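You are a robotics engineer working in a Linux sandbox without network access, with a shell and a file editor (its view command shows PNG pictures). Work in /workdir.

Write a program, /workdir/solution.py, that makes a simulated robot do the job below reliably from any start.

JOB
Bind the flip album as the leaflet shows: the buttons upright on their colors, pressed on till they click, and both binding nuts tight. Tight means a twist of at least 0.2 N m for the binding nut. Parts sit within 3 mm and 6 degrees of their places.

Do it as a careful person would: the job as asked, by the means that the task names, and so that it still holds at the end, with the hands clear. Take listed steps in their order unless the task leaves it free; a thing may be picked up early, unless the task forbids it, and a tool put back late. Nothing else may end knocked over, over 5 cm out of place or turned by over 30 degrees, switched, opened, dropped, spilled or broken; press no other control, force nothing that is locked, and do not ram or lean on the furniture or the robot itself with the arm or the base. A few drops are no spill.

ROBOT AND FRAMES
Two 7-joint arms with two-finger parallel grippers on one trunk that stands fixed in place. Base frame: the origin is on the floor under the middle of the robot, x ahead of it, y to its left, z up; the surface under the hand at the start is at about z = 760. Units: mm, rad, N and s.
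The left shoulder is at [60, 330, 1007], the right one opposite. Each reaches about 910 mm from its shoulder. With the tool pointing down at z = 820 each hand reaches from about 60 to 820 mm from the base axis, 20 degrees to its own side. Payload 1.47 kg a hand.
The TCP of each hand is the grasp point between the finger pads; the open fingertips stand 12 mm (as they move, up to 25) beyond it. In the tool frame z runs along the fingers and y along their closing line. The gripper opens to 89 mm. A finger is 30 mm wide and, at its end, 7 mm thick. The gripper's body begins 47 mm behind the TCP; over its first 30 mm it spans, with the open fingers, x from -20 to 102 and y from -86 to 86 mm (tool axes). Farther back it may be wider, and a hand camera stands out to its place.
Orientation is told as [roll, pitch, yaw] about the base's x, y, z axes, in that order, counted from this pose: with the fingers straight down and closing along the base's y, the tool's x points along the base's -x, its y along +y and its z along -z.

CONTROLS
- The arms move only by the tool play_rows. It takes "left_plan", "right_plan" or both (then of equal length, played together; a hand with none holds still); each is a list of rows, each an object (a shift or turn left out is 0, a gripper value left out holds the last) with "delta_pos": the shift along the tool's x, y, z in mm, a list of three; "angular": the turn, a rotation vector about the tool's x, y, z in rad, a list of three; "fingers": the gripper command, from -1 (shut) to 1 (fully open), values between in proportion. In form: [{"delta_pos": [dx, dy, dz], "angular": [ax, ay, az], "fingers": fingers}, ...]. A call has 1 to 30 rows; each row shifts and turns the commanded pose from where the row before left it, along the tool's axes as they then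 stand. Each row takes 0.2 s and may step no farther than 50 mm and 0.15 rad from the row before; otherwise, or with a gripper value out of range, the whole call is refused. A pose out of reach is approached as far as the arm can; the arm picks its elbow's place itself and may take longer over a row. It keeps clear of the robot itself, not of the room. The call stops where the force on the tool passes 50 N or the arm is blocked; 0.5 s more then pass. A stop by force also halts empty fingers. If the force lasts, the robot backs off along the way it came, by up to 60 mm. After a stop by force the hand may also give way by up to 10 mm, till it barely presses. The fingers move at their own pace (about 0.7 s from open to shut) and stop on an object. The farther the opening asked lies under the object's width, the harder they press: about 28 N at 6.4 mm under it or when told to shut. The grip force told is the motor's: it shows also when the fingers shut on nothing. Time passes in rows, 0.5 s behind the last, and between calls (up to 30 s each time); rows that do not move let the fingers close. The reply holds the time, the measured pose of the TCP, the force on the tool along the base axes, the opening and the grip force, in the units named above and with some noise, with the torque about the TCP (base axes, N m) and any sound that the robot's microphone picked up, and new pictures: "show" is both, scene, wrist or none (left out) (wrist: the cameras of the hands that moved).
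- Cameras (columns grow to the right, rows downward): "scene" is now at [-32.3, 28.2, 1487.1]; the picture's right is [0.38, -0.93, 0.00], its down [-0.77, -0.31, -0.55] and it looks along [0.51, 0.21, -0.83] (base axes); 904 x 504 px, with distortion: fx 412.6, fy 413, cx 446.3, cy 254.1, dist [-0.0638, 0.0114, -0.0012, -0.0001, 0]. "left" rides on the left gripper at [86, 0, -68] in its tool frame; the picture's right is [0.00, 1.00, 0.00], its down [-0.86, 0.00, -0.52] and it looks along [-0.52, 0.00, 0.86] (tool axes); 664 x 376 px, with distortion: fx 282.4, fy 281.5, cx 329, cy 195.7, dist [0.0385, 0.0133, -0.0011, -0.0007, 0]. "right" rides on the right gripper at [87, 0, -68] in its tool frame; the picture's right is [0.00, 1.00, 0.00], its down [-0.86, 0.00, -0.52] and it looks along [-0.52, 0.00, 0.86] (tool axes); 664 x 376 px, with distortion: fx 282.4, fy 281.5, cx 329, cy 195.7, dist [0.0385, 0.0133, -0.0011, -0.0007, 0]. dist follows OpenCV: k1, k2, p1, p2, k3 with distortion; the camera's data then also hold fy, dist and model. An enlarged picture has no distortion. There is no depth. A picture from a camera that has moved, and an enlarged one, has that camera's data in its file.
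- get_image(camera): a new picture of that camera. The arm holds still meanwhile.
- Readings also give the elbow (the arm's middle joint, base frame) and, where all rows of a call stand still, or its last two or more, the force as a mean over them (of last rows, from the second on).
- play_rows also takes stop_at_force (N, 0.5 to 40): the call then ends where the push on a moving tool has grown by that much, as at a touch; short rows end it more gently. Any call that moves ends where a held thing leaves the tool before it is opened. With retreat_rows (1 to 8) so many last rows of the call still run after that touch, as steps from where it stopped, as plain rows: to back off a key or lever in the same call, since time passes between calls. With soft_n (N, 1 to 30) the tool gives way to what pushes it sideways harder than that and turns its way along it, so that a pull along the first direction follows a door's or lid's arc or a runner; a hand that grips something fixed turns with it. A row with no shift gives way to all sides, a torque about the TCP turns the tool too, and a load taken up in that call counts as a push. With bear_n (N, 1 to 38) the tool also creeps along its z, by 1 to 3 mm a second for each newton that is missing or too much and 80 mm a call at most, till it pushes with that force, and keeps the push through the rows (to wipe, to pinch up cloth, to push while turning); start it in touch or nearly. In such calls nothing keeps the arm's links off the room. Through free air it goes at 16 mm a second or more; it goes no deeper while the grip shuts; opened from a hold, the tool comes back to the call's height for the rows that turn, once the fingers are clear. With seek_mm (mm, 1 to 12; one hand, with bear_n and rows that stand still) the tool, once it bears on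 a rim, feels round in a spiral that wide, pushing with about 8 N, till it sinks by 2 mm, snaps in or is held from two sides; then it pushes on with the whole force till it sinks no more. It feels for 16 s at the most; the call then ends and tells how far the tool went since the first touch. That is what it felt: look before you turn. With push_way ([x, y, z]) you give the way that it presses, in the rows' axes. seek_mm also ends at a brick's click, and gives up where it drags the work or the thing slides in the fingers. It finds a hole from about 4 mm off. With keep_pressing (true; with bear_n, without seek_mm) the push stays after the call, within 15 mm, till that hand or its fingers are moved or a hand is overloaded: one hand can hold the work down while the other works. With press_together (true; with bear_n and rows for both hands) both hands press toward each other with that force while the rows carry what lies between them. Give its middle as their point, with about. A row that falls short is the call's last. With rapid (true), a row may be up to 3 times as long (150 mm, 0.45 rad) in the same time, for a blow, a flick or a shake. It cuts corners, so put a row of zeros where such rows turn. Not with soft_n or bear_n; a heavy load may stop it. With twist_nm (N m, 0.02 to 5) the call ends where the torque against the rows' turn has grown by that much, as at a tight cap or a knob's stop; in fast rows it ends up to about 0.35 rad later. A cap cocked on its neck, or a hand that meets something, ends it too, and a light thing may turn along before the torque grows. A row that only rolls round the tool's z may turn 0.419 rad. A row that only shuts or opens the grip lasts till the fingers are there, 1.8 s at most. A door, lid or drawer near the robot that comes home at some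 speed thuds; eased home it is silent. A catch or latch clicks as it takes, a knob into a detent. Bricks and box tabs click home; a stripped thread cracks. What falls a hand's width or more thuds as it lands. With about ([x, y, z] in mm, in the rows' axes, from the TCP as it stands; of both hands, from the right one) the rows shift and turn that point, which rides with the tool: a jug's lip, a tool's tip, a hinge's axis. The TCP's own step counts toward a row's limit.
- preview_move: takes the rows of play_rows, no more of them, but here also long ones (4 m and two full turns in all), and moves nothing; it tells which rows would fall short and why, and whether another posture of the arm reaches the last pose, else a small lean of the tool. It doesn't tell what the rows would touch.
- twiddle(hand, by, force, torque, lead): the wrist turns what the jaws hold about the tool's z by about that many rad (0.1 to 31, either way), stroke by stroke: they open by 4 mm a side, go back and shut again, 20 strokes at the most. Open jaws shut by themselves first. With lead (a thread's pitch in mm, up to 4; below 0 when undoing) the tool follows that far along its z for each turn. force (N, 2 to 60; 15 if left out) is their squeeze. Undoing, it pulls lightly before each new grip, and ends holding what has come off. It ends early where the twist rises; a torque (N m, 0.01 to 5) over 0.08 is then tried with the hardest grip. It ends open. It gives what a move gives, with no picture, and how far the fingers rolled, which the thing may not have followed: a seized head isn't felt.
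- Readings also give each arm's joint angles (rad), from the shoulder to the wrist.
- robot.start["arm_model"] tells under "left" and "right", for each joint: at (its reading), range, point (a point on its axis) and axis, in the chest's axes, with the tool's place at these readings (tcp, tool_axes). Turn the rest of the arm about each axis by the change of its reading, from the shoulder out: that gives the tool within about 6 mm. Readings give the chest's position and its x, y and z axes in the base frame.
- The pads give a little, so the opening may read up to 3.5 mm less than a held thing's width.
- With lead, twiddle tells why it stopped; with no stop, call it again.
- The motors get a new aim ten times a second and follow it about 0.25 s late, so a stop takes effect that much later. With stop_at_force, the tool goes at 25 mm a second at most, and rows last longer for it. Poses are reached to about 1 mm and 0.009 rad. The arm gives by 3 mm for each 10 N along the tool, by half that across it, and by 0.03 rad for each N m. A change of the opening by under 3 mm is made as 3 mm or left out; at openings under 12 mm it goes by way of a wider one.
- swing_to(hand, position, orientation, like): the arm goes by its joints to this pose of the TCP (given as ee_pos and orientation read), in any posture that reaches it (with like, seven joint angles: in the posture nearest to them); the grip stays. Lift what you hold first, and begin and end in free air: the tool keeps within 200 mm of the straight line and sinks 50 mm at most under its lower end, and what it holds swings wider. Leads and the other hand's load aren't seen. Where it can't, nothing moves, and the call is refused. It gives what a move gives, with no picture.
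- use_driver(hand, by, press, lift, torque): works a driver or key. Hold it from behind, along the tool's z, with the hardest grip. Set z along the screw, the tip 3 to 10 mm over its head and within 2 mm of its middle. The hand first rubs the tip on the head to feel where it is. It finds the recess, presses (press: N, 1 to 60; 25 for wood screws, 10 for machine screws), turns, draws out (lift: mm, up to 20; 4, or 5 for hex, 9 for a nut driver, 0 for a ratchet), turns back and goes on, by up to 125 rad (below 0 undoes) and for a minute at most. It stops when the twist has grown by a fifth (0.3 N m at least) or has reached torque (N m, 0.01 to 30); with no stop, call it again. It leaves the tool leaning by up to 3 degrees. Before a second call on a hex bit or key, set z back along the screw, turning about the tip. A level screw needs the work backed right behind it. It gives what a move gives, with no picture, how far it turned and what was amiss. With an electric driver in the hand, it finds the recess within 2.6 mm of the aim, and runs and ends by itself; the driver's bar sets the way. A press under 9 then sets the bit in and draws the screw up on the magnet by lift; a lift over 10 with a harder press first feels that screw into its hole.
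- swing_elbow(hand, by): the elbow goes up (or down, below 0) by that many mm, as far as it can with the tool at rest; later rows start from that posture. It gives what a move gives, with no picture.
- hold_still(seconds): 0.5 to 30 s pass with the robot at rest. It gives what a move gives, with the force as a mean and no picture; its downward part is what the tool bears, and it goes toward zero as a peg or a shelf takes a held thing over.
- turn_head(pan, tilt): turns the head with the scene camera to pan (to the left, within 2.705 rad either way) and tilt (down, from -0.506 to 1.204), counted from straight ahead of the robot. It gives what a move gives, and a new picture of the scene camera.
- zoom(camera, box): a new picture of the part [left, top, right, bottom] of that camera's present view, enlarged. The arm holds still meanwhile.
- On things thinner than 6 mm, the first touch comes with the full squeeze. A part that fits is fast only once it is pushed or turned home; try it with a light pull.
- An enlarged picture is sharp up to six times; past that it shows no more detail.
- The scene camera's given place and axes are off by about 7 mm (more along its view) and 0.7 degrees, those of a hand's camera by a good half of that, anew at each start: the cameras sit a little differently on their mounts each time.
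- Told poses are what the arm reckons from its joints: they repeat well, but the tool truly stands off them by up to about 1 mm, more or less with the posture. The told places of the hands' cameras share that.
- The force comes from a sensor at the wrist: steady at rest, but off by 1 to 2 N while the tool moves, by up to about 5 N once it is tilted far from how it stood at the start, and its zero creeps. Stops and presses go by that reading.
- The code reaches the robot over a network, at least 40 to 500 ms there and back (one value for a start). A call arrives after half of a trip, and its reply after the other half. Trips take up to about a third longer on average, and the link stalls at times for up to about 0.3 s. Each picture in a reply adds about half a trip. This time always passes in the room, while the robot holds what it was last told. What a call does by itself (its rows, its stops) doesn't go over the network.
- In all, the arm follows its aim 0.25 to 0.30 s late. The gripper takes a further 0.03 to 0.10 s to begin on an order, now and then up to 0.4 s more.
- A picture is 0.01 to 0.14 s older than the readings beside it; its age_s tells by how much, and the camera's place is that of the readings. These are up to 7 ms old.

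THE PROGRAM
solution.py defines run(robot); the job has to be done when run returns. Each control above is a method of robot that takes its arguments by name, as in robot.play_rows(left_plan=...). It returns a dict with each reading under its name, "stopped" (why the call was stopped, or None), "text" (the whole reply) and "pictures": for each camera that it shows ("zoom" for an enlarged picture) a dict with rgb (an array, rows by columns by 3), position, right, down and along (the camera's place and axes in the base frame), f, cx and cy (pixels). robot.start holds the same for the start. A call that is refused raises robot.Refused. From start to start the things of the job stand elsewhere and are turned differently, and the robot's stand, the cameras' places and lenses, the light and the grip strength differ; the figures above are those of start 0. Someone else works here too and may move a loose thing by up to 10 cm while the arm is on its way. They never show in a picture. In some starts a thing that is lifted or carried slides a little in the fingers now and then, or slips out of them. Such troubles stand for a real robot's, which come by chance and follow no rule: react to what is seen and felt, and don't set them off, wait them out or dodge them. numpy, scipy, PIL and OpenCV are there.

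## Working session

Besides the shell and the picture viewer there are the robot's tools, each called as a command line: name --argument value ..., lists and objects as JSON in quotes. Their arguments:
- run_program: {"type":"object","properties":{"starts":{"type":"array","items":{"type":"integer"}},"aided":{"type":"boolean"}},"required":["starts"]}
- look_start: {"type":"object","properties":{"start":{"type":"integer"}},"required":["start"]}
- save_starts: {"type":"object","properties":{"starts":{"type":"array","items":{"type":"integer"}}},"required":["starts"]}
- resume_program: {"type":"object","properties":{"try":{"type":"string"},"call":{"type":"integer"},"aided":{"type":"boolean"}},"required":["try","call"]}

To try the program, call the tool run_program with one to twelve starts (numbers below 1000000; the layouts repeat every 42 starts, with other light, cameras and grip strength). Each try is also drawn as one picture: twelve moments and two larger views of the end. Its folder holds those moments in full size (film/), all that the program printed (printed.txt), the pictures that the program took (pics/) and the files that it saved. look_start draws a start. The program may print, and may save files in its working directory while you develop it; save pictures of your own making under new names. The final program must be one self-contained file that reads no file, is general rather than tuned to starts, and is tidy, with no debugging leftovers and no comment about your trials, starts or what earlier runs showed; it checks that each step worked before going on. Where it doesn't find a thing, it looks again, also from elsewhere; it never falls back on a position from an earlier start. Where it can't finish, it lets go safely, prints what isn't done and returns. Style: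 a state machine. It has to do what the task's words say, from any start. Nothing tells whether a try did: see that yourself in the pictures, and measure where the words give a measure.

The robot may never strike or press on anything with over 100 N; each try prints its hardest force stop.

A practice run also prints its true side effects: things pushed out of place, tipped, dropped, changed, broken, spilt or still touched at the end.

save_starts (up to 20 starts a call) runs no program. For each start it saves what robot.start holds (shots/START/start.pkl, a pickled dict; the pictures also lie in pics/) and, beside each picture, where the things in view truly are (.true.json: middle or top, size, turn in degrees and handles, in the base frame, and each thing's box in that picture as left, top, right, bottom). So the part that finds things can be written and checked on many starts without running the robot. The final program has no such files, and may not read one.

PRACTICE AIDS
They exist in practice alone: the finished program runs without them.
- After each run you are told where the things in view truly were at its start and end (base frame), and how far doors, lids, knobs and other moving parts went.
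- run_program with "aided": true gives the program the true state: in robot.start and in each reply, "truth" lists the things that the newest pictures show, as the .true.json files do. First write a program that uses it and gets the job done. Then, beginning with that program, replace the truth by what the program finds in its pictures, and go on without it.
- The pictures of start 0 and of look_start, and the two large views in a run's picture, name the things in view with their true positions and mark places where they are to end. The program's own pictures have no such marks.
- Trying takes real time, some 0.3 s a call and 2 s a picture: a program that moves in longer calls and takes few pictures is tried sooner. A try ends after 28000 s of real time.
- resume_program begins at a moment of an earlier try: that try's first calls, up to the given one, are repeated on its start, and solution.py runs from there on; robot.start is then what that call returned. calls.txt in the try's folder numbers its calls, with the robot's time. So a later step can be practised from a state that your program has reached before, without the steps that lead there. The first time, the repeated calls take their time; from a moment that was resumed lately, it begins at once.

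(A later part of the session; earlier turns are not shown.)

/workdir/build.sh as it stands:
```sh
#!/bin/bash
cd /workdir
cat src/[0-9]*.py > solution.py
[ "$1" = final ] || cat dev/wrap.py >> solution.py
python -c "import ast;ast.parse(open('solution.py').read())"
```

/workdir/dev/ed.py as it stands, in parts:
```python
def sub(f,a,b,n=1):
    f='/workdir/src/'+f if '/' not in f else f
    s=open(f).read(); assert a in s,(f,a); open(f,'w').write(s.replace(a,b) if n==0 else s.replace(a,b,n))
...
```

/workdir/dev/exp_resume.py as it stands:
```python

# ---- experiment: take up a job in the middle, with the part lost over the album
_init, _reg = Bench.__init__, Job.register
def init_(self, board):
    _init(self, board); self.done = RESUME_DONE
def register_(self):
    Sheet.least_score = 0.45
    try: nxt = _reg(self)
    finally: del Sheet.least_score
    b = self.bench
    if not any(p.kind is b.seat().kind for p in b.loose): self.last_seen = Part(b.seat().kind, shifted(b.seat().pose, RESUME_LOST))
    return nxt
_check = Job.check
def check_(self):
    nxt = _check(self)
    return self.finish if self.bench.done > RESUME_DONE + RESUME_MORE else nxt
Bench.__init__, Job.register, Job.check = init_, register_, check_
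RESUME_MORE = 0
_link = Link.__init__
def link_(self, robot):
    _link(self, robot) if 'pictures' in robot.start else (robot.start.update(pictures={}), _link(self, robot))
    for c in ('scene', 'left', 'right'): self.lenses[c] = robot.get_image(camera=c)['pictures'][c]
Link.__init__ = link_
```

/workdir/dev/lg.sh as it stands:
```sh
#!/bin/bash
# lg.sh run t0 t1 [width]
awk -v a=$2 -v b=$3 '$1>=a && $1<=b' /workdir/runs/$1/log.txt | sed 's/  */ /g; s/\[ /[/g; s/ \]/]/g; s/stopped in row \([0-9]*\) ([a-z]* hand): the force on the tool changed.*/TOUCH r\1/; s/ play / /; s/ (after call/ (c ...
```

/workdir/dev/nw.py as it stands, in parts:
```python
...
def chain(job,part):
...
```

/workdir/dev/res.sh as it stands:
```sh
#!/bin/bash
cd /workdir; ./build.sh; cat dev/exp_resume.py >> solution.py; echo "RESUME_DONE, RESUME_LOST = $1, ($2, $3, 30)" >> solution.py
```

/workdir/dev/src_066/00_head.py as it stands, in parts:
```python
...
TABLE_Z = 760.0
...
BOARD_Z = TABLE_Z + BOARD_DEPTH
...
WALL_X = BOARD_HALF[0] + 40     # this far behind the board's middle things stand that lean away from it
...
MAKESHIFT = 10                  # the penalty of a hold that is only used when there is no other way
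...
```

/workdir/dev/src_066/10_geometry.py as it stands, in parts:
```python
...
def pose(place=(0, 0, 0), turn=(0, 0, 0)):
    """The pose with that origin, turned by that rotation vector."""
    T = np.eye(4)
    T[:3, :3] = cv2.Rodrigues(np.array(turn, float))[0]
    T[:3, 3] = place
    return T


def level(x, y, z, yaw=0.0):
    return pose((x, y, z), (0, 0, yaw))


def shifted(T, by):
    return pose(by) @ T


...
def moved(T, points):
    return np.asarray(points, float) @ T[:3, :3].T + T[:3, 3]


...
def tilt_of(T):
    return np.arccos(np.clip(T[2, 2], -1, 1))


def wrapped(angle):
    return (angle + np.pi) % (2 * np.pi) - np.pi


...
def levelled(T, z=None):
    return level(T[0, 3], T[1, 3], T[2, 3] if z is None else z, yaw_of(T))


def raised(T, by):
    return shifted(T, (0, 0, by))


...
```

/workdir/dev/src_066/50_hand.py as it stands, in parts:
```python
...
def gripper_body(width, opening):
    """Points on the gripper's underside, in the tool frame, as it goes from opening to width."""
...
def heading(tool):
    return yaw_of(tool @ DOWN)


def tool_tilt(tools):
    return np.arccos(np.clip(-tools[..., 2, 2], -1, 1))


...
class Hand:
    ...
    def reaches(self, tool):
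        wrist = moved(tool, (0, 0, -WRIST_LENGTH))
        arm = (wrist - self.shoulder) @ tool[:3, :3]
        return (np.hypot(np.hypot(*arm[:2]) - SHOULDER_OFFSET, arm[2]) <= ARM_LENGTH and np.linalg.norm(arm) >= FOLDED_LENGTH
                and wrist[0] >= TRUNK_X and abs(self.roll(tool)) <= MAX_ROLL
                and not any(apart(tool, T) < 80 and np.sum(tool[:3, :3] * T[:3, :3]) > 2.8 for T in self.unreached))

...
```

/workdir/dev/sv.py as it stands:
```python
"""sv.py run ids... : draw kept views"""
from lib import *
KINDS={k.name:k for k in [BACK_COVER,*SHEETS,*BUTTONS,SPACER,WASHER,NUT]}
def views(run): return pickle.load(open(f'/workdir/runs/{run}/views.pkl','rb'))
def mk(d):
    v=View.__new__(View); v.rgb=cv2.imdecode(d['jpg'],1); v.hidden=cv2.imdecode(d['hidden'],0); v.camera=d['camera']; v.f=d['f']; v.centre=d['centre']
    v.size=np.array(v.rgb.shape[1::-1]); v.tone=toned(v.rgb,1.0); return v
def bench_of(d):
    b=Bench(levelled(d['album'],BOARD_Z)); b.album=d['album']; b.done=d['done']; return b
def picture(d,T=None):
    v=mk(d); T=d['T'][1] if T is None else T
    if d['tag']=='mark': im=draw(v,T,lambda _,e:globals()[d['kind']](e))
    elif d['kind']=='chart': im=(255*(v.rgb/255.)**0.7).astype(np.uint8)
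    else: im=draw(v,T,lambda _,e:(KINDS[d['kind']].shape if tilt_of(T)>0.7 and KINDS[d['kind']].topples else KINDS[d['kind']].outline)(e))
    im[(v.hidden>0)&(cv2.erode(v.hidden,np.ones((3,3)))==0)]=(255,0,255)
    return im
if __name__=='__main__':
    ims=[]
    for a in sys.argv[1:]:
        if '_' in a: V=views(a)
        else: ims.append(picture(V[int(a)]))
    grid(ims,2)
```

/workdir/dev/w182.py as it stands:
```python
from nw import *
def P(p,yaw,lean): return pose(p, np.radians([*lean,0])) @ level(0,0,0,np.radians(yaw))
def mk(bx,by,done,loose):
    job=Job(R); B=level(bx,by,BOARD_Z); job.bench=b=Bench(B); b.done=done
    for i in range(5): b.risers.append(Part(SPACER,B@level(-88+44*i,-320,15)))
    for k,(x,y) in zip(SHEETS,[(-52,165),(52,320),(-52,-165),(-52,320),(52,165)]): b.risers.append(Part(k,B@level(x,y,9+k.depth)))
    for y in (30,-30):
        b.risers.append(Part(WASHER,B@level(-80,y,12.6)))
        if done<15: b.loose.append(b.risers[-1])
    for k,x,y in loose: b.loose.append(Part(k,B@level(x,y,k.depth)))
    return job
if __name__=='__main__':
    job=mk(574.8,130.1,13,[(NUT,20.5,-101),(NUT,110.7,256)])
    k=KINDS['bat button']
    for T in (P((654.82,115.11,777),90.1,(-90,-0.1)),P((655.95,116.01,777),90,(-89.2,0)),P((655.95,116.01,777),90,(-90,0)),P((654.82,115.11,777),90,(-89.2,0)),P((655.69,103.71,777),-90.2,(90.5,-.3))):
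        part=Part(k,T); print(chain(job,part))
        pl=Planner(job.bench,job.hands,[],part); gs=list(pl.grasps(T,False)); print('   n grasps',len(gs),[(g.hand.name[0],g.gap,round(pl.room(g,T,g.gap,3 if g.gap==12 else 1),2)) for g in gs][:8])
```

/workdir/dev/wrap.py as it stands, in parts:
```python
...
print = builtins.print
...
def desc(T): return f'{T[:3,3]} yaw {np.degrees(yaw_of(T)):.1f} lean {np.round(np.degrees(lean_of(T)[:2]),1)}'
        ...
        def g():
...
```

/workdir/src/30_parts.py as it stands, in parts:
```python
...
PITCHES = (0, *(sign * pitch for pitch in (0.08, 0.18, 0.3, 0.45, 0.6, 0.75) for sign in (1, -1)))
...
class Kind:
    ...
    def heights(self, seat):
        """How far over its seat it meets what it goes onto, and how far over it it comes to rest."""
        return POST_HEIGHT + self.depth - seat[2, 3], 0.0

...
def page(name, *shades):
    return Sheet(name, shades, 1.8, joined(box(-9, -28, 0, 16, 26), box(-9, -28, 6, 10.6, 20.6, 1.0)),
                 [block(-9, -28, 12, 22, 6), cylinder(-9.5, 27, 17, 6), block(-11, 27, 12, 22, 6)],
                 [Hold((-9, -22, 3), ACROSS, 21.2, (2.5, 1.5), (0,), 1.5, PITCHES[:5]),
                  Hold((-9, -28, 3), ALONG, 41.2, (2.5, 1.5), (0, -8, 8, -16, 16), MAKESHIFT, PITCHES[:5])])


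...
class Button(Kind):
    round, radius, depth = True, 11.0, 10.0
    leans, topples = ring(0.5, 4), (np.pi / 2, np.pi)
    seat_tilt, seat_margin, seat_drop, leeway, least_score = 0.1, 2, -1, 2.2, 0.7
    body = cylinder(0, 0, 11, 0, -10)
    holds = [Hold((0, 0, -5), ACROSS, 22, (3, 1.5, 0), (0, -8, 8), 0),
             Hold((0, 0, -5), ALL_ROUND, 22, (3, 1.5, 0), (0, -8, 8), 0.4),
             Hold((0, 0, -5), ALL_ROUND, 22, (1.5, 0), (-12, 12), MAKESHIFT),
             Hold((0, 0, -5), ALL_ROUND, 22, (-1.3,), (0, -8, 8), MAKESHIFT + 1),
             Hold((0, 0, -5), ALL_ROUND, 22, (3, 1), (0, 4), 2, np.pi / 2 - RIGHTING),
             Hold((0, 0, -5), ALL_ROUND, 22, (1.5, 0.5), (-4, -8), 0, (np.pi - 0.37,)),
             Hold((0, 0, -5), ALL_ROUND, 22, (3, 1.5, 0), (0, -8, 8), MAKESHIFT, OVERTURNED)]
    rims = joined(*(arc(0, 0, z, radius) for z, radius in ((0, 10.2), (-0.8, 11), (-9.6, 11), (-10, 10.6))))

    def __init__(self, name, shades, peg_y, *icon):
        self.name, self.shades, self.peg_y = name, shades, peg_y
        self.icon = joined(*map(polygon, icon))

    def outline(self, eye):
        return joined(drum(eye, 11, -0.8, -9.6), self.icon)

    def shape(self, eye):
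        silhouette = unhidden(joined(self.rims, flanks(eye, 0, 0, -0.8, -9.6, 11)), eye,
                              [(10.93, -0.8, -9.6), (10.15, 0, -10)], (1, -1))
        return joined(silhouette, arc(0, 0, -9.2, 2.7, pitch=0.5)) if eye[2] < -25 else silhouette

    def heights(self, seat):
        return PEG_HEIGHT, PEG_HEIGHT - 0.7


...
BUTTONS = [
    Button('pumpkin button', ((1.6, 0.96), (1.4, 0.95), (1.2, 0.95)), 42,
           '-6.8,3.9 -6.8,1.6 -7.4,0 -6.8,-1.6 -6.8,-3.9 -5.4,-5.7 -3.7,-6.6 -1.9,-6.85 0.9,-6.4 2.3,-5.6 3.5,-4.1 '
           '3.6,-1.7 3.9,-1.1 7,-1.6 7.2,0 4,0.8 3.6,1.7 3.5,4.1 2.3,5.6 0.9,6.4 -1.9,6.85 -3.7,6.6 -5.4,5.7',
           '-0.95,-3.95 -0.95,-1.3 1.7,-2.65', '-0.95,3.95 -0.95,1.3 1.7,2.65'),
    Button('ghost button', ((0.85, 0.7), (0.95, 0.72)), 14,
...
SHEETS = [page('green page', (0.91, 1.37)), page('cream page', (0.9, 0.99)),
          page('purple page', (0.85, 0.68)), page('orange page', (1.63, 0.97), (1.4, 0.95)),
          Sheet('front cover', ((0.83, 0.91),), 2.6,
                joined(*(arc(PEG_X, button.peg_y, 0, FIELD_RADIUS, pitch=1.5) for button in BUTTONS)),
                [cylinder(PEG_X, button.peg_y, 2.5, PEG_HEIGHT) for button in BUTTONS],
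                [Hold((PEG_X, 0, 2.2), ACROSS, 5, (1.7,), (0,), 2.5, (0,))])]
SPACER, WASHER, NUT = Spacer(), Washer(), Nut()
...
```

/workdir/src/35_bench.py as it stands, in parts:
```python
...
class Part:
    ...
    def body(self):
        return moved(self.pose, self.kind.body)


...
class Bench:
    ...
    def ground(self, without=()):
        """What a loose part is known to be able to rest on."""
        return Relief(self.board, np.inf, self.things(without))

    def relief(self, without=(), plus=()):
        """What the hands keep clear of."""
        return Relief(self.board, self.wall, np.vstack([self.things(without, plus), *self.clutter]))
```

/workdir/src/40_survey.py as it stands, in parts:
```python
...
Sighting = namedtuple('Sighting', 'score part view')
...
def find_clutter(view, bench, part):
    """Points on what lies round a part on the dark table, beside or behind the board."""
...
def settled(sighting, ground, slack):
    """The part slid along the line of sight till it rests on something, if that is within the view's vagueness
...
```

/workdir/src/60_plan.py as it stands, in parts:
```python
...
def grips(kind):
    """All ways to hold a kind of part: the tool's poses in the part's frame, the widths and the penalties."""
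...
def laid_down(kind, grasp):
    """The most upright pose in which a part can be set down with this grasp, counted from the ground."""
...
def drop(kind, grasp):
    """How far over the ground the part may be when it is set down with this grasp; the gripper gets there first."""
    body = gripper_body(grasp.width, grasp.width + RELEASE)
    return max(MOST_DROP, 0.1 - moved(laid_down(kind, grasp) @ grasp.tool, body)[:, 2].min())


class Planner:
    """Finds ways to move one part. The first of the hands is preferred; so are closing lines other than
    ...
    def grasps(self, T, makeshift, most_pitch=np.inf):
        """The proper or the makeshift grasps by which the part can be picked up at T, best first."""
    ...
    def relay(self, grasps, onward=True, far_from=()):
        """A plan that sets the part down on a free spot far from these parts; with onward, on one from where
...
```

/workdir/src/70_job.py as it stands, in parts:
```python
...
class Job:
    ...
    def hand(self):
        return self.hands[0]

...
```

```bash
cd /workdir/dev; cat > y2.py <<'E'
from w182 import *
k=SHEETS[0]
for bx,by in ((474.5,80),(425,30),(625,180),(575,130)):
  for tilt,z,dx in ((54.3,811.65,-0.4),(46,812,-1),(60,812,1)):
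    job=mk(bx,by,1,[(NUT,20.5,-101),(NUT,110.7,256)])
    T=P((bx+dx,by+4,z),-0.4,(-0.2,-tilt)); 
    print(bx,by,chain(job,Part(k,T)),flush=True)
E
python y2.py
```

```text
474.5 80 green page [-0.  4. 46.] t54
     bind l[w41 gap 12 tip[ -9.4 -28.    3.3] roll -2.3 tooltilt 44>10 part 0 h -47.1 [ 0.  0. 23.] 0s]
474.5 80 green page [-1.  4. 46.] t46
     bind l[w41 gap 12 tip[ -9.4 -28.    3.3] roll -2.3 tooltilt 36>10 part 0 h -47.1 [ 0.  0. 23.] 0s]
474.5 80 green page [ 1.  4. 46.] t60
     drag l[w10 gap 0 tip[22.1  0.1 11.9] roll -2.6 tooltilt 0>60 part 0 h 0.0 [-124.    4.    2.] 1s]
     bind l[w21 gap 12 tip[ -9.  -22.    0.5] roll -0.8 tooltilt 0>0 part 0 h -47.1 [ 0.  0. 23.] 0s]
425 30 green page [-0.  4. 46.] t54
     bind l[w41 gap 12 tip[ -9.4 -28.    3.3] roll -2.1 tooltilt 44>10 part 0 h -47.1 [ 0.  0. 23.] 0s]
425 30 green page [-1.  4. 46.] t46
     bind l[w41 gap 12 tip[ -9.4 -28.    3.3] roll -2.1 tooltilt 36>10 part 0 h -47.1 [ 0.  0. 23.] 0s]
425 30 green page [ 1.  4. 46.] t60
     drag l[w10 gap 0 tip[22.1  0.1 11.9] roll -2.5 tooltilt 0>60 part 0 h 0.0 [-124.    4.    2.] 1s]
     bind l[w21 gap 12 tip[ -9.  -22.    0.5] roll -0.6 tooltilt 0>0 part 0 h -47.1 [ 0.  0. 23.] 0s]
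625 180 green page [-0.  4. 46.] t54
     bind l[w41 gap 12 tip[ -9.4 -28.    3.3] roll 0.4 tooltilt 44>10 part 0 h -47.1 [ 0.  0. 23.] 0s]
625 180 green page [-1.  4. 46.] t46
     bind l[w41 gap 12 tip[ -9.4 -28.    3.3] roll 0.4 tooltilt 36>10 part 0 h -47.1 [ 0.  0. 23.] 0s]
625 180 green page [ 1.  4. 46.] t60
     drag l[w10 gap 0 tip[22.1  0.1 11.9] roll -2.6 tooltilt 0>60 part 0 h 0.0 [-124.    4.    2.] 1s]
     bind l[w21 gap 12 tip[ -9.  -22.    0.5] roll -1.2 tooltilt 0>0 part 0 h -47.1 [ 0.  0. 23.] 0s]
575 130 green page [-0.  4. 46.] t54
     bind l[w41 gap 12 tip[ -9.4 -28.    3.3] roll 0.6 tooltilt 44>10 part 0 h -47.1 [ 0.  0. 23.] 0s]
575 130 green page [-1.  4. 46.] t46
     bind l[w41 gap 12 tip[ -9.4 -28.    3.3] roll 0.6 tooltilt 36>10 part 0 h -47.1 [ 0.  0. 23.] 0s]
575 130 green page [ 1.  4. 46.] t60
     drag l[w10 gap 0 tip[22.1  0.1 11.9] roll -2.5 tooltilt 0>60 part 0 h 0.0 [-124.    4.    2.] 1s]
     bind l[w21 gap 12 tip[ -9.  -22.    0.5] roll -1.1 tooltilt 0>0 part 0 h -47.1 [ 0.  0. 23.] 0s]
```

```bash
cd /workdir; PYTHONPATH=dev python - <<'E'
from ed import *
sub('30_parts.py',"(0, -8, 8, -16, 16), MAKESHIFT, PITCHES[:5])])","(0, -8, 8, -16, 16), MAKESHIFT, PITCHES[:7])])")
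E
cd dev; python y2.py | head -6; python sv.py 067_start196 85 90 102 126; cd ..; sed -n 55,60p runs/067_start212/calls.txt | cut -c1-150; dev/res.sh 1 0 0
```

```text
474.5 80 green page [-0.  4. 46.] t54
     bind l[w41 gap 12 tip[ -9.4 -28.    3.3] roll -2.3 tooltilt 44>10 part 0 h -47.1 [ 0.  0. 23.] 0s]
474.5 80 green page [-1.  4. 46.] t46
     bind l[w41 gap 12 tip[ -9.4 -28.    3.3] roll -2.3 tooltilt 36>10 part 0 h -47.1 [ 0.  0. 23.] 0s]
474.5 80 green page [ 1.  4. 46.] t60
     relay l[w41 gap 12 tip[ -9.7 -28.    5.1] roll -2.3 tooltilt 43>17 part 0 h 0.0 [  20. -195.    2.] 1s]
55 123.3 s zoom
56 124.0 s zoom
57 126.3 s play_rows
58 132.3 s play_rows
59 132.8 s zoom
60 158.3 s play_rowsTraceback (most recent call last):
  File "/workdir/dev/y2.py", line 7, in <module>
    print(bx,by,chain(job,Part(k,T)),flush=True)
    ~~~~~^^^^^^^^^^^^^^^^^^^^^^^^^^^^^^^^^^^^^^^
BrokenPipeError: [Errno 32] Broken pipe
Exception ignored on flushing sys.stdout:
BrokenPipeError: [Errno 32] Broken pipe
```

View /workdir/pics/m.png

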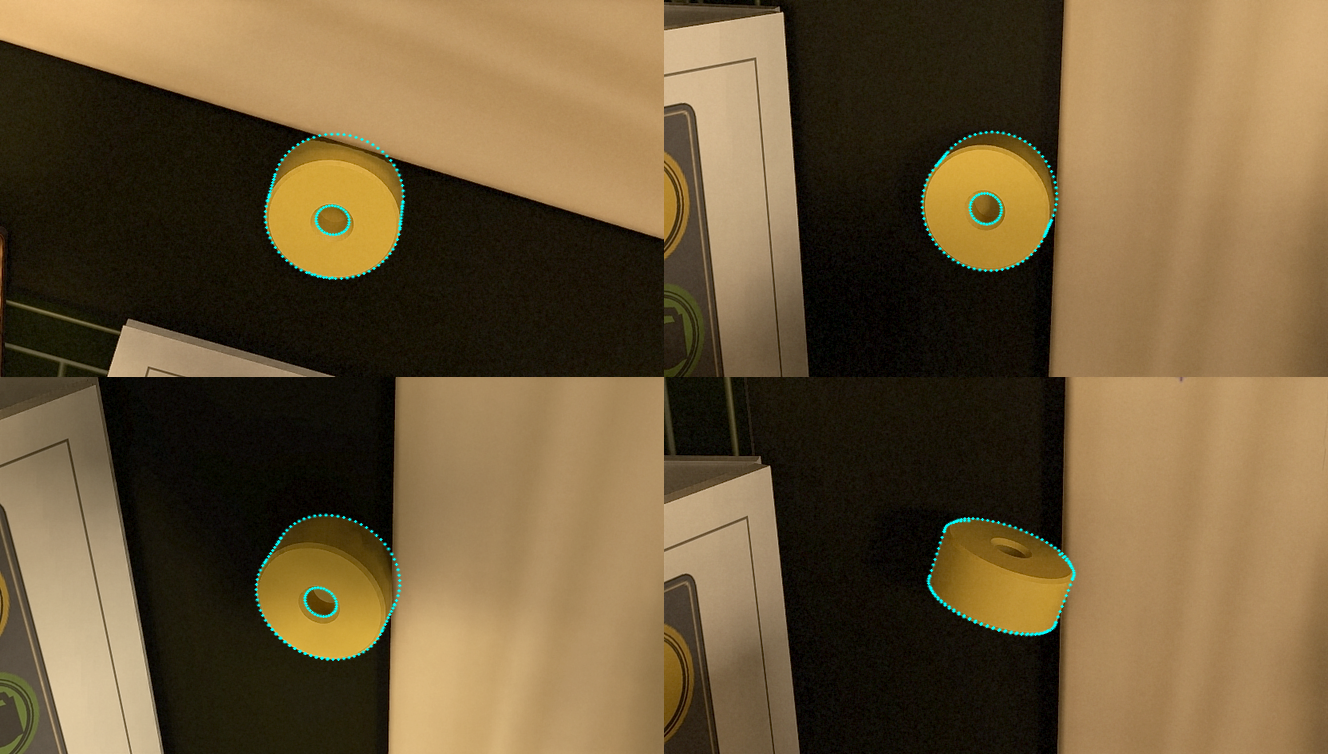

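resume_program --try "067_start212" --call 57 --aided true

```text
start 212: the program ran to its end; ended at 252 s after 49 calls; force stops 0; side effects: none; picture: runs/068_start212/film.png
truly, at the start (base frame, mm): spacer strip middle [387.0, -240.0, 778.0], turned -90.0 degrees; green album page middle [423.0, 245.0, 779.0], turned -90.0 degrees; spacer strip middle [431.0, -240.0, 778.0], turned -90.0 degrees; cream album page middle [527.0, 400.0, 779.0], turned -90.0 degrees; spacer strip middle [475.0, -240.0, 778.0], turned -90.0 degrees; purple album page middle [423.0, -85.0, 779.0], turned -90.0 degrees; spacer strip middle [519.0, -240.0, 778.0], turned -90.0 degrees; orange album page middle [423.0, 400.0, 779.0], turned -90.0 degrees; spacer strip middle [563.0, -240.0, 778.0], turned -90.0 degrees; album front cover middle [527.0, 245.0, 778.0], turned -90.0 degrees; washer middle [395.0, 110.0, 776.0], turned -90.0 degrees; washer middle [395.0, 50.0, 776.0], turned -90.0 degrees; pumpkin button middle [609.0, -39.0, 765.0], turned -71.0 degrees; ghost button middle [355.0, 55.0, 769.0], turned 27.0 degrees; cat button middle [517.0, -64.0, 771.0], turned 171.0 degrees; bat button middle [595.0, 204.0, 769.0], turned 8.0 degrees
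truly, at the end (base frame, mm): spacer strip middle [387.0, -240.0, 778.0], turned -90.0 degrees; green album page middle [476.0, 80.0, 791.0], turned -90.0 degrees; spacer strip middle [431.0, -240.0, 778.0], turned -90.0 degrees; cream album page middle [527.0, 400.0, 779.0], turned -90.0 degrees; spacer strip middle [496.0, 80.0, 784.0], turned -90.0 degrees; purple album page middle [423.0, -85.0, 779.0], turned -90.0 degrees; spacer strip middle [519.0, -240.0, 778.0], turned -90.0 degrees; orange album page middle [423.0, 400.0, 779.0], turned -90.0 degrees; spacer strip middle [563.0, -240.0, 778.0], turned -90.0 degrees; album front cover middle [527.0, 245.0, 778.0], turned -90.0 degrees; washer middle [395.0, 110.0, 776.0], turned -90.0 degrees; washer middle [395.0, 50.0, 776.0], turned -90.0 degrees; pumpkin button middle [609.0, -39.0, 765.0], turned -71.0 degrees; ghost button middle [355.0, 55.0, 769.0], turned 27.0 degrees; cat button middle [517.0, -64.0, 771.0], turned 171.0 degrees; bat button middle [595.0, 204.0, 769.0], turned 8.0 degrees
The album is bound.
```

```bash
cd /workdir/dev; cat > y3.py <<'E'
from w182 import *
from sv import views, mk as mkv
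k=KINDS['bat button']
V=views('067_start196')
for i in (85,90,102):
  d=V[i]; print(desc(d['album']))
  job=mk(*d['album'][:2,3],13,[]); b=job.bench; b.board=levelled(d['album'],BOARD_Z); b.album=d['album']
  part=Part(k,d['T'][1]); part=settled(Sighting(1,part,mkv(d)),b.ground(),0); print(desc(part.pose))
  print(chain(job,part))
  c=find_clutter(mkv(d),b,part); loc=moved(np.linalg.inv(b.board),c); print(len(c),loc.min(0),loc.max(0), (np.linalg.inv(b.board)@part.pose)[:3,3], np.histogram(loc[:,0],bins=np.arange(110,175,5))[0])
  b.clutter.append(c); print(chain(job,part))
E
python y3.py
```

```text
[575.06 181.84 781.34] yaw -0.4 lean [0. 0.]
[702.48 137.15 760.01] yaw 0.0 lean [107.34 144.5 ]
bat button [128. -44.  -6.] t180
     drag l[w10 gap 0 tip[  5.3  -2.8 -10. ] roll -2.6 tooltilt 0>0 part 180 h 0.0 [ 93. -44.   0.] 1s]
     relay l[w22 gap 12 tip[ 1.   3.8 -6. ] roll -2.2 tooltilt 21>69 part 90 h 7.4 [ 80. -45.  18.] 1s]
     relay l[w22 gap 12 tip[ 0.2  0.8 -5.5] roll 1.4 tooltilt 29>61 part 0 h 9.1 [ 80. -45.  19.] 1s]
     bind l[w22 gap 12 tip[-4.  -6.9 -4.4] roll -1.8 tooltilt 5>5 part 0 h -4.4 [-13. -42.  65.] 0s]Traceback (most recent call last):
  File "/workdir/dev/y3.py", line 10, in <module>
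    c=find_clutter(mkv(d),b,part); loc=moved(np.linalg.inv(b.board),c); print(len(c),loc.min(0),loc.max(0), (np.linalg.inv(b.board)@part.pose)[:3,3], np.histogram(loc[:,0],bins=np.arange(110,175,5))[0])
                                                                                     ~~~~~~~^^^
    return umr_minimum(a, axis, None, out, keepdims, initial, where)
ValueError: zero-size array to reduction operation minimum which has no identity
```

```bash
cd /workdir; dev/lg.sh 068_start212 0 900 200 | grep -v " c[0-9]* " | tail -32; cd dev; cat > y3.py <<'E'
from w182 import *
k=KINDS['bat button']
job=mk(575,181.8,13,[]); b=job.bench
for x in (125.5,127.5,130,135):
  T=b.board@level(x,-44,-6)@pose(turn=(0,np.pi,0)); part=Part(k,T)
  pl=Planner(b,job.hands,[],part)
  for m in (False,True):
    gs=list(pl.grasps(T,m)); print(x,m,len(gs),[(g.hand.name[0],g.gap,round(drop(k,g),1),round(np.degrees(tilt_of(laid_down(k,g))))) for g in gs[:6]], pl.relay(iter(gs)) is not None, pl.relay(iter(gs),onward=False) is not None)
E
python y3.py
```

```text
 137.6 sightings#0 16 of 17 missing ['green page']
 137.6 pumpkin button 0.99 [134.79 -119.23 3.17] yaw 19.3 lean [1.4 -0.3] tilt 1
 137.6 cat button 0.96 [43.06 -144.35 8.9] yaw -99.4 lean [0.3 0.9] tilt 1
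 137.6 nut 0.81 [109.43 6.9 18.85] yaw -0.1 lean [-0.4 -0.8] tilt 1
 137.6 ghost button 0.97 [-121.72 -25.39 5.73] yaw 114.7 lean [2. -26.] tilt 26
 137.6 nut 0.77 [61.96 -91.19 19.38] yaw 3.8 lean [-0. 0.6] tilt 1
 137.6 washer 0.78 [-75.17 -29.62 4.17] yaw -0.0 lean [-0.6 0.2] tilt 1
 137.6 washer 0.74 [-75.3 31.19 4.2] yaw -0.0 lean [-3.4 -1.1] tilt 4
 137.6 bat button 0.70 [118.36 124.55 -2.46] yaw 131.4 lean [-14.2 -162.4] tilt 163
 137.6 REGISTER step 1 (c 9)
 169.4 measure#4 back cover 0.53 shift [4.99 2.11 -0.4] turn [0.5 -8.84 -1.28] [474.6 83.88 780.4] yaw -0.6 lean [0.5 -8.8] 
 169.4 CHOOSE step 1 (c 18)
 169.4 SEARCH step 1 (c 18)
 172.1 sightings#5 0 of 2 missing ['green page']
 172.1 fallen#7 green page 0.67 shift [-2.74 -0.72 -9.57] [471.24 83.02 808.79] yaw -0.8 lean [1.3 -42.] | err [0.84 -0.03 0.35] true yaw -90.0 tilt 46
 198.6 measure#8 green page 0.95 shift [-0.27 0.58 -0.51] tilt 46 [470.93 83.6 808.24] yaw -1.4 lean [1.3 -45.8] | err [0.42 0.55 -0.3] true yaw -90.0 tilt 46
 198.6 CHOOSE step 1 (c 22)
 198.6 plan green page left BIND gap 12 w 21.2 G [-9. -20.21 26.6] yaw 90.0 lean [-4.6 0.] tool [444.67 63.13 822.04] yaw 86.7 lean [-3.8 -45.6] goal [474.59 83.76 788.6] yaw -0.6 lean [0. 0.] cpu 0.1
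 198.6 PICK step 1 (c 22)
 216.7 CARRY step 1 (c 28)
 219.6 ALIGN step 1 (c 29)
 219.6 measure#9 green page 0.91 shift [-0.05 -0.2 -0.76] turn [0.06 -0.21 -0.11] [446.5 132.08 844.97] yaw -0.6 lean [-0.1 -0.4] | err [-0.51 0.08 -0.93] true yaw -91.0 tilt 0
 219.6 mark#10 0.94 shift [0.85 -3.51 0.]
 219.6 mark#11 0.90 shift [0. -3.96 -0.]
 219.6 album shift [0.76 -3.71 -0.62] [475.34 80.05 780.18] yaw 0.0 lean [0. 0.]
 219.6 INSERT step 1 (c 34)
 233.5 SLIDE step 1 (c 38)
 238.3 LET_GO step 1 (c 40)
 242.7 CHECK step 1 (c 42)
 244.5 measure#12 green page 0.86 shift [0.84 -0.63 1.14] turn [0.13 -0.52 -0.18] [476.19 79.42 789.13] yaw -0.2 lean [0.1 -0.5] | err [0.17 -0.59 0.23] true yaw -90.0 tilt 0
 244.5 FINISH step 2 (c 44)
 252.0 END 2
125.5 False 0 [] False False
125.5 True 0 [] False False
127.5 False 0 [] False False
127.5 True 0 [] False False
130 False 0 [] False False
130 True 0 [] False False
135 False 0 [] False False
135 True 0 [] False False
```

```bash
cd /workdir/dev; cat > y3.py <<'E'
from w182 import *
k=KINDS['bat button']
job=mk(575,181.8,13,[]); b=job.bench
for wall in (0,40):
 b.wall=WALL_X+wall
 for x in (125.5,127.5,130,135):
  T=b.board@level(x,-44,-6)@pose(turn=(0,np.pi,0)); part=Part(k,T)
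  pl=Planner(b,job.hands,[],part)
  for m in (False,True):
    gs=list(pl.grasps(T,m)); print(wall,x,m,len(gs),[(g.hand.name[0],g.gap,round(drop(k,g),1),round(np.degrees(tilt_of(laid_down(k,g))))) for g in gs[:3]], pl.relay(iter(gs)) is not None, pl.relay(iter(gs),onward=False) is not None)
T=b.board@level(127.5,-44,-6)@pose(turn=(0,np.pi,0)); part=Part(k,T); pl=Planner(b,job.hands,[],part)
tools,widths,costs=grips(k)
for t,w,c in zip(tools,widths,costs):
    if tool_tilt(T@t)<0.01 and c>=MAKESHIFT:
        tool=T@t; h=job.hands[0]
        if abs(wrapped(heading(tool)))<0.6 or abs(wrapped(heading(tool)))>2.9:
            pts=moved(tool,gripper_body(22,28)); r=pts[:,2]-pl.relief.heights(pts,1)
            print(round(np.degrees(heading(tool))),tool[:3,3].round(1),h.reaches(tool),h.reaches(raised(tool,60)),r.min().round(1),gripper_body(22,28)[r.argmin()].round())
E
python y3.py | cut -c1-170 | head -75
```

```text
0 125.5 False 0 [] False False
0 125.5 True 0 [] False False
0 127.5 False 0 [] False False
0 127.5 True 0 [] False False
0 130 False 0 [] False False
0 130 True 0 [] False False
0 135 False 0 [] False False
0 135 True 0 [] False False
40 125.5 False 0 [] False False
40 125.5 True 0 [] False False
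40 127.5 False 0 [] False False
40 127.5 True 0 [] False False
40 130 False 0 [] False False
40 130 True 3 [('l', 6, 3.0, 180), ('l', 6, 3.0, 180), ('l', 6, 3.0, 180)] True True
40 135 False 2 [('l', 6, np.float64(11.7), 90), ('l', 6, np.float64(11.3), 90)] True True
40 135 True 9 [('l', 12, 3.0, 180), ('l', 12, 3.0, 180), ('l', 12, 3.0, 180)] True True
0 [702.5 137.8 786.9] False False -4.0 [13. 12. 25.]
0 [710.5 137.8 786.9] False False 2.0 [-16.  12.  25.]
0 [694.5 137.8 786.9] False False -4.0 [ 6. 12. 25.]
0 [702.5 137.8 788.4] False False -2.5 [13. 12. 25.]
0 [710.5 137.8 788.4] False False 3.5 [-16.  12.  25.]
0 [694.5 137.8 788.4] False False -2.5 [ 6. 12. 25.]
0 [702.5 137.8 789.9] False False -1.0 [13. 12. 25.]
0 [710.5 137.8 789.9] False False 5.0 [-16.  12.  25.]
0 [694.5 137.8 789.9] False False -1.0 [ 6. 12. 25.]
-15 [702.5 137.8 786.9] False False -4.0 [ 11. -12.  25.]
-15 [710.2 135.7 786.9] False False -4.0 [ 16. -18.  25.]
-15 [694.8 139.9 786.9] False False -4.0 [ 8. 12. 25.]
-15 [702.5 137.8 788.4] False False -2.5 [ 11. -12.  25.]
-15 [710.2 135.7 788.4] False False -2.5 [ 16. -18.  25.]
-15 [694.8 139.9 788.4] False False -2.5 [ 8. 12. 25.]
-15 [702.5 137.8 789.9] False False -1.0 [ 11. -12.  25.]
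-15 [710.2 135.7 789.9] False False -1.0 [ 16. -18.  25.]
-15 [694.8 139.9 789.9] False False -1.0 [ 8. 12. 25.]
-30 [702.5 137.8 786.9] False False -4.0 [  8. -12.  25.]
-30 [709.4 133.8 786.9] False False -4.0 [ 16. -12.  25.]
-30 [695.6 141.8 786.9] False False -4.0 [13. 12. 25.]
-30 [702.5 137.8 788.4] False False -2.5 [  8. -12.  25.]
-30 [709.4 133.8 788.4] False False -2.5 [ 16. -12.  25.]
-30 [695.6 141.8 788.4] False False -2.5 [13. 12. 25.]
-30 [702.5 137.8 789.9] False False -1.0 [  8. -12.  25.]
-30 [709.4 133.8 789.9] False False -1.0 [ 16. -12.  25.]
-30 [695.6 141.8 789.9] False False -1.0 [13. 12. 25.]
-180 [702.5 137.8 786.9] True True -46.7 [104. -30. -55.]
-180 [694.5 137.8 786.9] True True -20.1 [104. -30. -55.]
-180 [710.5 137.8 786.9] True True -73.4 [104. -30. -55.]
-180 [702.5 137.8 788.4] True True -45.2 [104. -30. -55.]
-180 [694.5 137.8 788.4] True True -18.6 [104. -30. -55.]
-180 [710.5 137.8 788.4] True True -71.9 [104. -30. -55.]
-180 [702.5 137.8 789.9] True True -43.7 [104. -30. -55.]
-180 [694.5 137.8 789.9] True True -17.1 [104. -30. -55.]
-180 [710.5 137.8 789.9] True True -70.4 [104. -30. -55.]
30 [702.5 137.8 786.9] True True -4.0 [ 8. 12. 25.]
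30 [709.4 141.8 786.9] True True -4.0 [16. 12. 25.]
30 [695.6 133.8 786.9] True True -4.0 [ 1. 12. 25.]
30 [702.5 137.8 788.4] True True -2.5 [ 8. 12. 25.]
30 [709.4 141.8 788.4] True True -2.5 [16. 12. 25.]
30 [695.6 133.8 788.4] True True -2.5 [ 1. 12. 25.]
30 [702.5 137.8 789.9] True True -1.0 [ 8. 12. 25.]
30 [709.4 141.8 789.9] True True -1.0 [16. 12. 25.]
30 [695.6 133.8 789.9] True True -1.0 [ 1. 12. 25.]
15 [702.5 137.8 786.9] True True -4.0 [11. 12. 25.]
15 [710.2 139.9 786.9] True True -4.0 [16. 18. 25.]
15 [694.8 135.7 786.9] True True -4.0 [ 4. 12. 25.]
15 [702.5 137.8 788.4] True True -2.5 [11. 12. 25.]
15 [710.2 139.9 788.4] True True -2.5 [16. 18. 25.]
15 [694.8 135.7 788.4] True True -2.5 [ 4. 12. 25.]
15 [702.5 137.8 789.9] True True -1.0 [11. 12. 25.]
15 [710.2 139.9 789.9] True True -1.0 [16. 18. 25.]
15 [694.8 135.7 789.9] True True -1.0 [ 4. 12. 25.]
```

```bash
cd /workdir; PYTHONPATH=dev python - <<'E'
from ed import *
sub('30_parts.py',"(-1.3,), (0, -8, 8), MAKESHIFT + 1),","(-1.3,), (0, -8, 8), MAKESHIFT + 1, (*PITCHES, np.pi)),")
E
cd dev; cat > y3.py <<'E'
from w182 import *
for bx,by in ((575,181.8),(625,80),(425,30),(475,130)):
 for k,done,tilt in ((BUTTONS[3],13,np.pi),(BUTTONS[3],13,np.pi/2),(NUT,16,np.pi),(WASHER,14,np.pi),(WASHER,14,0)):
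  for x in (1,-1):
    job=mk(bx,by,done,[]); b=job.bench
    if done==14: b.loose.pop()
    T=b.board@level(0,-44,0)@pose(turn=(0,tilt,0)); body=moved(T,k.body); loc=moved(np.linalg.inv(b.board),body)
    T=shifted(T,(x*(115.4-(x*loc[:,0]).min()),0,TABLE_Z-body[:,2].min()))
    print(bx,by,chain(job,Part(k,T)).replace('\n    ',' |')[:260],flush=True)
E
python y3.py | sed 's/tip\[[^]]*\]//g; s/roll [-0-9.]*//g' | cut -c1-200
```

```text
575 181.8 bat button [126. -44.  -6.] t180 | relay l[w22 gap 12   tooltilt 0>0 part 180 h 0.0 [ 80. -15.   0.] 1s] | relay l[w22 gap 6   tooltilt 21>69 part 90 h 7.5 [  20. -120.   18.] 1s] | relay l[
575 181.8 bat button [-126.  -44.   -6.] t180 | relay l[w22 gap 12   tooltilt 21>69 part 90 h 7.4 [  20. -120.   18.] 1s] | relay l[w22 gap 12   tooltilt 29>61 part 0 h 9.1 [80. 30. 19.] 1s] | bind l[
575 181.8 bat button [125. -44.   5.] t90 NONE(2s)
575 181.8 bat button [-115.  -44.    5.] t90 | relay l[w22 gap 12   tooltilt 0>0 part 90 h 0.0 [ 80. -45.  11.] 1s] | relay l[w22 gap 12   tooltilt 29>61 part 0 h 5.6 [80. 30. 16.] 1s] | bind l[w22 ga
575 181.8 nut [128. -44.  -6.] t180 | relay l[w12 gap 12   tooltilt 29>61 part 90 h 1.2 [  40. -120.   14.] 1s] | relay l[w25 gap 12   tooltilt 29>61 part 0 h 1.5 [80. 30. 20.] 1s] | bind l[w25 gap 12
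575 181.8 nut [-128.  -44.   -6.] t180 | relay l[w12 gap 12   tooltilt 29>61 part 90 h 1.1 [ 80. -30.  14.] 1s] | relay l[w25 gap 12   tooltilt 29>61 part 0 h 1.5 [ 80. -45.  20.] 1s] | bind l[w25 gap
575 181.8 washer [124. -44.  -6.] t180 NONE(1s)
575 181.8 washer [-124.  -44.   -6.] t180 | relay l[w17 gap 6   tooltilt 0>0 part 180 h 0.0 [   0. -290.    9.] 0s] | relay l[w17 gap 12   tooltilt 34>72 part 74 h 17.4 [-75. -67.  27.] 1s] | bind l[w
575 181.8 washer [124. -44.  -2.] t0 NONE(2s)
575 181.8 washer [-124.  -44.   -2.] t0 | bind l[w17 gap 6   tooltilt 0>0 part 0 h -13.3 [20. 40. 58.] 1s]
625 80 bat button [126. -44.  -6.] t180 NONE(60s)
625 80 bat button [-126.  -44.   -6.] t180 | relay l[w22 gap 12   tooltilt 0>0 part 180 h 2.6 [ 80. -15.   3.] 3s] | relay l[w22 gap 6   tooltilt 21>69 part 90 h 7.4 [-80.  90.  18.] 1s] | relay l[w22
625 80 bat button [125. -44.   5.] t90 NONE(1s)
625 80 bat button [-115.  -44.    5.] t90 | relay l[w22 gap 12   tooltilt 0>0 part 90 h 0.0 [80. 45. 11.] 1s] | relay l[w22 gap 12   tooltilt 29>61 part 0 h 5.6 [80. 30. 16.] 1s] | bind l[w22 gap 12  
625 80 nut [128. -44.  -6.] t180 NONE(45s)
625 80 nut [-128.  -44.   -6.] t180 | relay l[w12 gap 12   tooltilt 29>61 part 90 h 1.2 [-60.  90.  14.] 1s] | relay l[w25 gap 12   tooltilt 29>61 part 0 h 0.6 [80. 30. 19.] 1s] | bind l[w25 gap 12 ti
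625 80 washer [124. -44.  -6.] t180 NONE(0s)
625 80 washer [-124.  -44.   -6.] t180 | relay r[w17 gap 6   tooltilt 0>0 part 180 h 0.0 [   0. -290.    9.] 0s] | relay l[w17 gap 6   tooltilt 34>72 part 74 h 14.6 [-73. -68.  24.] 1s] | bind l[w17 g
625 80 washer [124. -44.  -2.] t0 NONE(1s)
625 80 washer [-124.  -44.   -2.] t0 | bind l[w17 gap 6   tooltilt 0>0 part 0 h -13.3 [20. 40. 58.] 1s]
425 30 bat button [126. -44.  -6.] t180 | relay l[w22 gap 12   tooltilt 0>0 part 180 h 0.0 [ 80. -15.   0.] 1s] | relay l[w22 gap 6   tooltilt 21>69 part 90 h 7.5 [  10. -135.   18.] 1s] | relay l[w22
425 30 bat button [-126.  -44.   -6.] t180 | relay l[w22 gap 12   tooltilt 21>69 part 90 h 7.4 [  10. -135.   18.] 1s] | relay l[w22 gap 12   tooltilt 29>61 part 0 h 9.1 [80. 30. 19.] 1s] | bind l[w22
425 30 bat button [125. -44.   5.] t90 NONE(9s)
425 30 bat button [-115.  -44.    5.] t90 | relay l[w22 gap 12   tooltilt 0>0 part 90 h 0.0 [ 80. -45.  11.] 1s] | relay l[w22 gap 12   tooltilt 29>61 part 0 h 5.6 [80. 30. 16.] 1s] | bind l[w22 gap 1
425 30 nut [128. -44.  -6.] t180 | relay l[w12 gap 12   tooltilt 29>61 part 90 h 1.2 [-80.  75.  14.] 1s] | relay l[w25 gap 12   tooltilt 29>61 part 0 h 1.5 [80. 30. 20.] 1s] | bind l[w25 gap 12 tip[ 
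425 30 nut [-128.  -44.   -6.] t180 | relay l[w12 gap 12   tooltilt 29>61 part 90 h 1.2 [-80.  75.  14.] 1s] | relay l[w25 gap 12   tooltilt 29>61 part 0 h 1.5 [80. 30. 20.] 1s] | bind l[w25 gap 12 ti
425 30 washer [124. -44.  -6.] t180 NONE(1s)
425 30 washer [-124.  -44.   -6.] t180 | relay l[w17 gap 6   tooltilt 0>0 part 180 h 0.0 [   0. -290.    9.] 0s] | relay l[w17 gap 12   tooltilt 34>72 part 74 h 17.4 [  18. -115.   27.] 1s] | bind l[w
425 30 washer [124. -44.  -2.] t0 NONE(4s)
425 30 washer [-124.  -44.   -2.] t0 | bind l[w17 gap 6   tooltilt 0>0 part 0 h -13.3 [20. 40. 58.] 1s]
475 130 bat button [126. -44.  -6.] t180 | relay l[w22 gap 12   tooltilt 0>0 part 180 h 0.0 [ 80. -15.   0.] 1s] | relay l[w22 gap 6   tooltilt 21>69 part 90 h 7.5 [  30. -120.   18.] 1s] | relay l[w2
475 130 bat button [-126.  -44.   -6.] t180 | relay l[w22 gap 12   tooltilt 21>69 part 90 h 7.4 [  30. -120.   18.] 1s] | relay l[w22 gap 12   tooltilt 29>61 part 0 h 9.1 [80. 30. 19.] 1s] | bind r[w2
475 130 bat button [125. -44.   5.] t90 | relay r[w22 gap 12   tooltilt 0>0 part 90 h 0.0 [ 80. -45.  11.] 1s] | relay l[w22 gap 12   tooltilt 29>61 part 0 h 5.6 [80. 30. 16.] 1s] | bind r[w22 gap 12 
475 130 bat button [-115.  -44.    5.] t90 | relay l[w22 gap 12   tooltilt 0>0 part 90 h 0.0 [ 80. -45.  11.] 1s] | relay l[w22 gap 12   tooltilt 29>61 part 0 h 5.6 [80. 30. 16.] 1s] | bind r[w22 gap 
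475 130 nut [128. -44.  -6.] t180 | relay l[w12 gap 12   tooltilt 29>61 part 90 h 1.2 [  40. -120.   14.] 1s] | relay l[w25 gap 12   tooltilt 29>61 part 0 h 1.5 [80. 30. 20.] 1s] | bind l[w25 gap 12 t
475 130 nut [-128.  -44.   -6.] t180 | relay l[w12 gap 12   tooltilt 29>61 part 90 h 1.2 [  40. -120.   14.] 1s] | relay l[w25 gap 12   tooltilt 29>61 part 0 h 1.5 [80. 30. 20.] 1s] | bind l[w25 gap 1
475 130 washer [124. -44.  -6.] t180 NONE(1s)
475 130 washer [-124.  -44.   -6.] t180 | relay l[w17 gap 6   tooltilt 0>0 part 180 h 0.0 [   0. -290.    9.] 0s] | relay l[w17 gap 12   tooltilt 34>72 part 74 h 17.4 [  18. -115.   27.] 1s] | bind l[
475 130 washer [124. -44.  -2.] t0 NONE(3s)
475 130 washer [-124.  -44.   -2.] t0 | bind l[w17 gap 6   tooltilt 0>0 part 0 h -13.3 [20. 40. 58.] 1s]
```

```bash
cd /workdir; dev/res.sh 1 0 0; sed -n 58,70p runs/067_start212/calls.txt | tr '\n' ';'
```

```text
58 132.3 s play_rows;59 132.8 s zoom;60 158.3 s play_rows;61 160.3 s play_rows;62 160.8 s zoom;63 168.6 s play_rows;64 170.5 s play_rows;65 170.9 s zoom;66 178.7 s play_rows;67 180.9 s play_rows;68 181.3 s zoom;69 185.9 s play_rows;70 186.3 s zoom;
```

resume_program --try "067_start212" --call 67 --aided true

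```text
start 212: the program ran to its end; ended at 304 s after 54 calls; force stops 0; side effects: none; picture: runs/069_start212/film.png
truly, at the start (base frame, mm): spacer strip middle [387.0, -240.0, 778.0], turned -90.0 degrees; green album page middle [423.0, 245.0, 779.0], turned -90.0 degrees; spacer strip middle [431.0, -240.0, 778.0], turned -90.0 degrees; cream album page middle [527.0, 400.0, 779.0], turned -90.0 degrees; spacer strip middle [475.0, -240.0, 778.0], turned -90.0 degrees; purple album page middle [423.0, -85.0, 779.0], turned -90.0 degrees; spacer strip middle [519.0, -240.0, 778.0], turned -90.0 degrees; orange album page middle [423.0, 400.0, 779.0], turned -90.0 degrees; spacer strip middle [563.0, -240.0, 778.0], turned -90.0 degrees; album front cover middle [527.0, 245.0, 778.0], turned -90.0 degrees; washer middle [395.0, 110.0, 776.0], turned -90.0 degrees; washer middle [395.0, 50.0, 776.0], turned -90.0 degrees; pumpkin button middle [609.0, -39.0, 765.0], turned -71.0 degrees; ghost button middle [355.0, 55.0, 769.0], turned 27.0 degrees; cat button middle [517.0, -64.0, 771.0], turned 171.0 degrees; bat button middle [595.0, 204.0, 769.0], turned 8.0 degrees
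truly, at the end (base frame, mm): spacer strip middle [387.0, -240.0, 778.0], turned -90.0 degrees; green album page middle [475.0, 80.0, 791.0], turned -90.0 degrees; spacer strip middle [431.0, -240.0, 778.0], turned -90.0 degrees; cream album page middle [527.0, 400.0, 779.0], turned -90.0 degrees; spacer strip middle [495.0, 80.0, 784.0], turned -90.0 degrees; purple album page middle [423.0, -85.0, 779.0], turned -90.0 degrees; spacer strip middle [519.0, -240.0, 778.0], turned -90.0 degrees; orange album page middle [423.0, 400.0, 779.0], turned -90.0 degrees; spacer strip middle [563.0, -240.0, 778.0], turned -90.0 degrees; album front cover middle [527.0, 245.0, 778.0], turned -90.0 degrees; washer middle [395.0, 110.0, 776.0], turned -90.0 degrees; washer middle [395.0, 50.0, 776.0], turned -90.0 degrees; pumpkin button middle [609.0, -39.0, 765.0], turned -71.0 degrees; ghost button middle [355.0, 55.0, 769.0], turned 27.0 degrees; cat button middle [517.0, -64.0, 771.0], turned 171.0 degrees; bat button middle [595.0, 204.0, 769.0], turned 8.0 degrees
The album is bound.
```

```bash
cd /workdir; dev/lg.sh 069_start212 0 900 200 | grep -v " c[0-9]* " | tail -22 | head -12; cp -r src dev/src_069; ./build.sh; tail -3 solution.py | cut -c1-100; grep -c RESUME solution.py
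```

```text
 249.9 CHOOSE step 1 (c 22)
 249.9 plan green page left BIND gap 12 w 58.0 G [0. 0. 15.89] yaw 90.0 lean [0. 0.] tool [470.11 80.56 831.25] yaw 89.9 lean [-0.5 -22.5] goal [483.42 86.44 788.6] yaw -0.1 lean [0. 0.] cpu 0.1
 249.9 PICK step 1 (c 22)
 264.7 CARRY step 1 (c 28)
 266.8 ALIGN step 1 (c 29)
 266.8 measure#9 green page 0.94 shift [0.08 0.14 -0.77] turn [0.37 -1.21 -0.27] [436.13 113.64 844.24] yaw -0.5 lean [0.1 -1.1] | err [0.09 -0.37 -0.66] true yaw -91.0 tilt 1
 266.8 mark#10 0.11 shift [-3. -6.32 0.]
 266.8 !! SETBACK the album does not show clearly
 266.8 RECOVER step 1 (c 33)
 266.8 CARRY step 1 (c 33)
 272.3 ALIGN step 1 (c 34)
 272.3 measure#11 green page 0.92 shift [0.08 -0.01 -0.12] turn [-0. -0. -0.] [435.77 114.11 845.18] yaw 0.0 lean [0.1 -0.2] | err [-0.24 0.1 -0.72] true yaw -90.0 tilt 0
        log(traceback.format_exc()); print(traceback.format_exc()[-600:])
    log('END', job.bench and job.bench.done)
    pickle.dump(_views, open('views.pkl', 'wb'))
0
```

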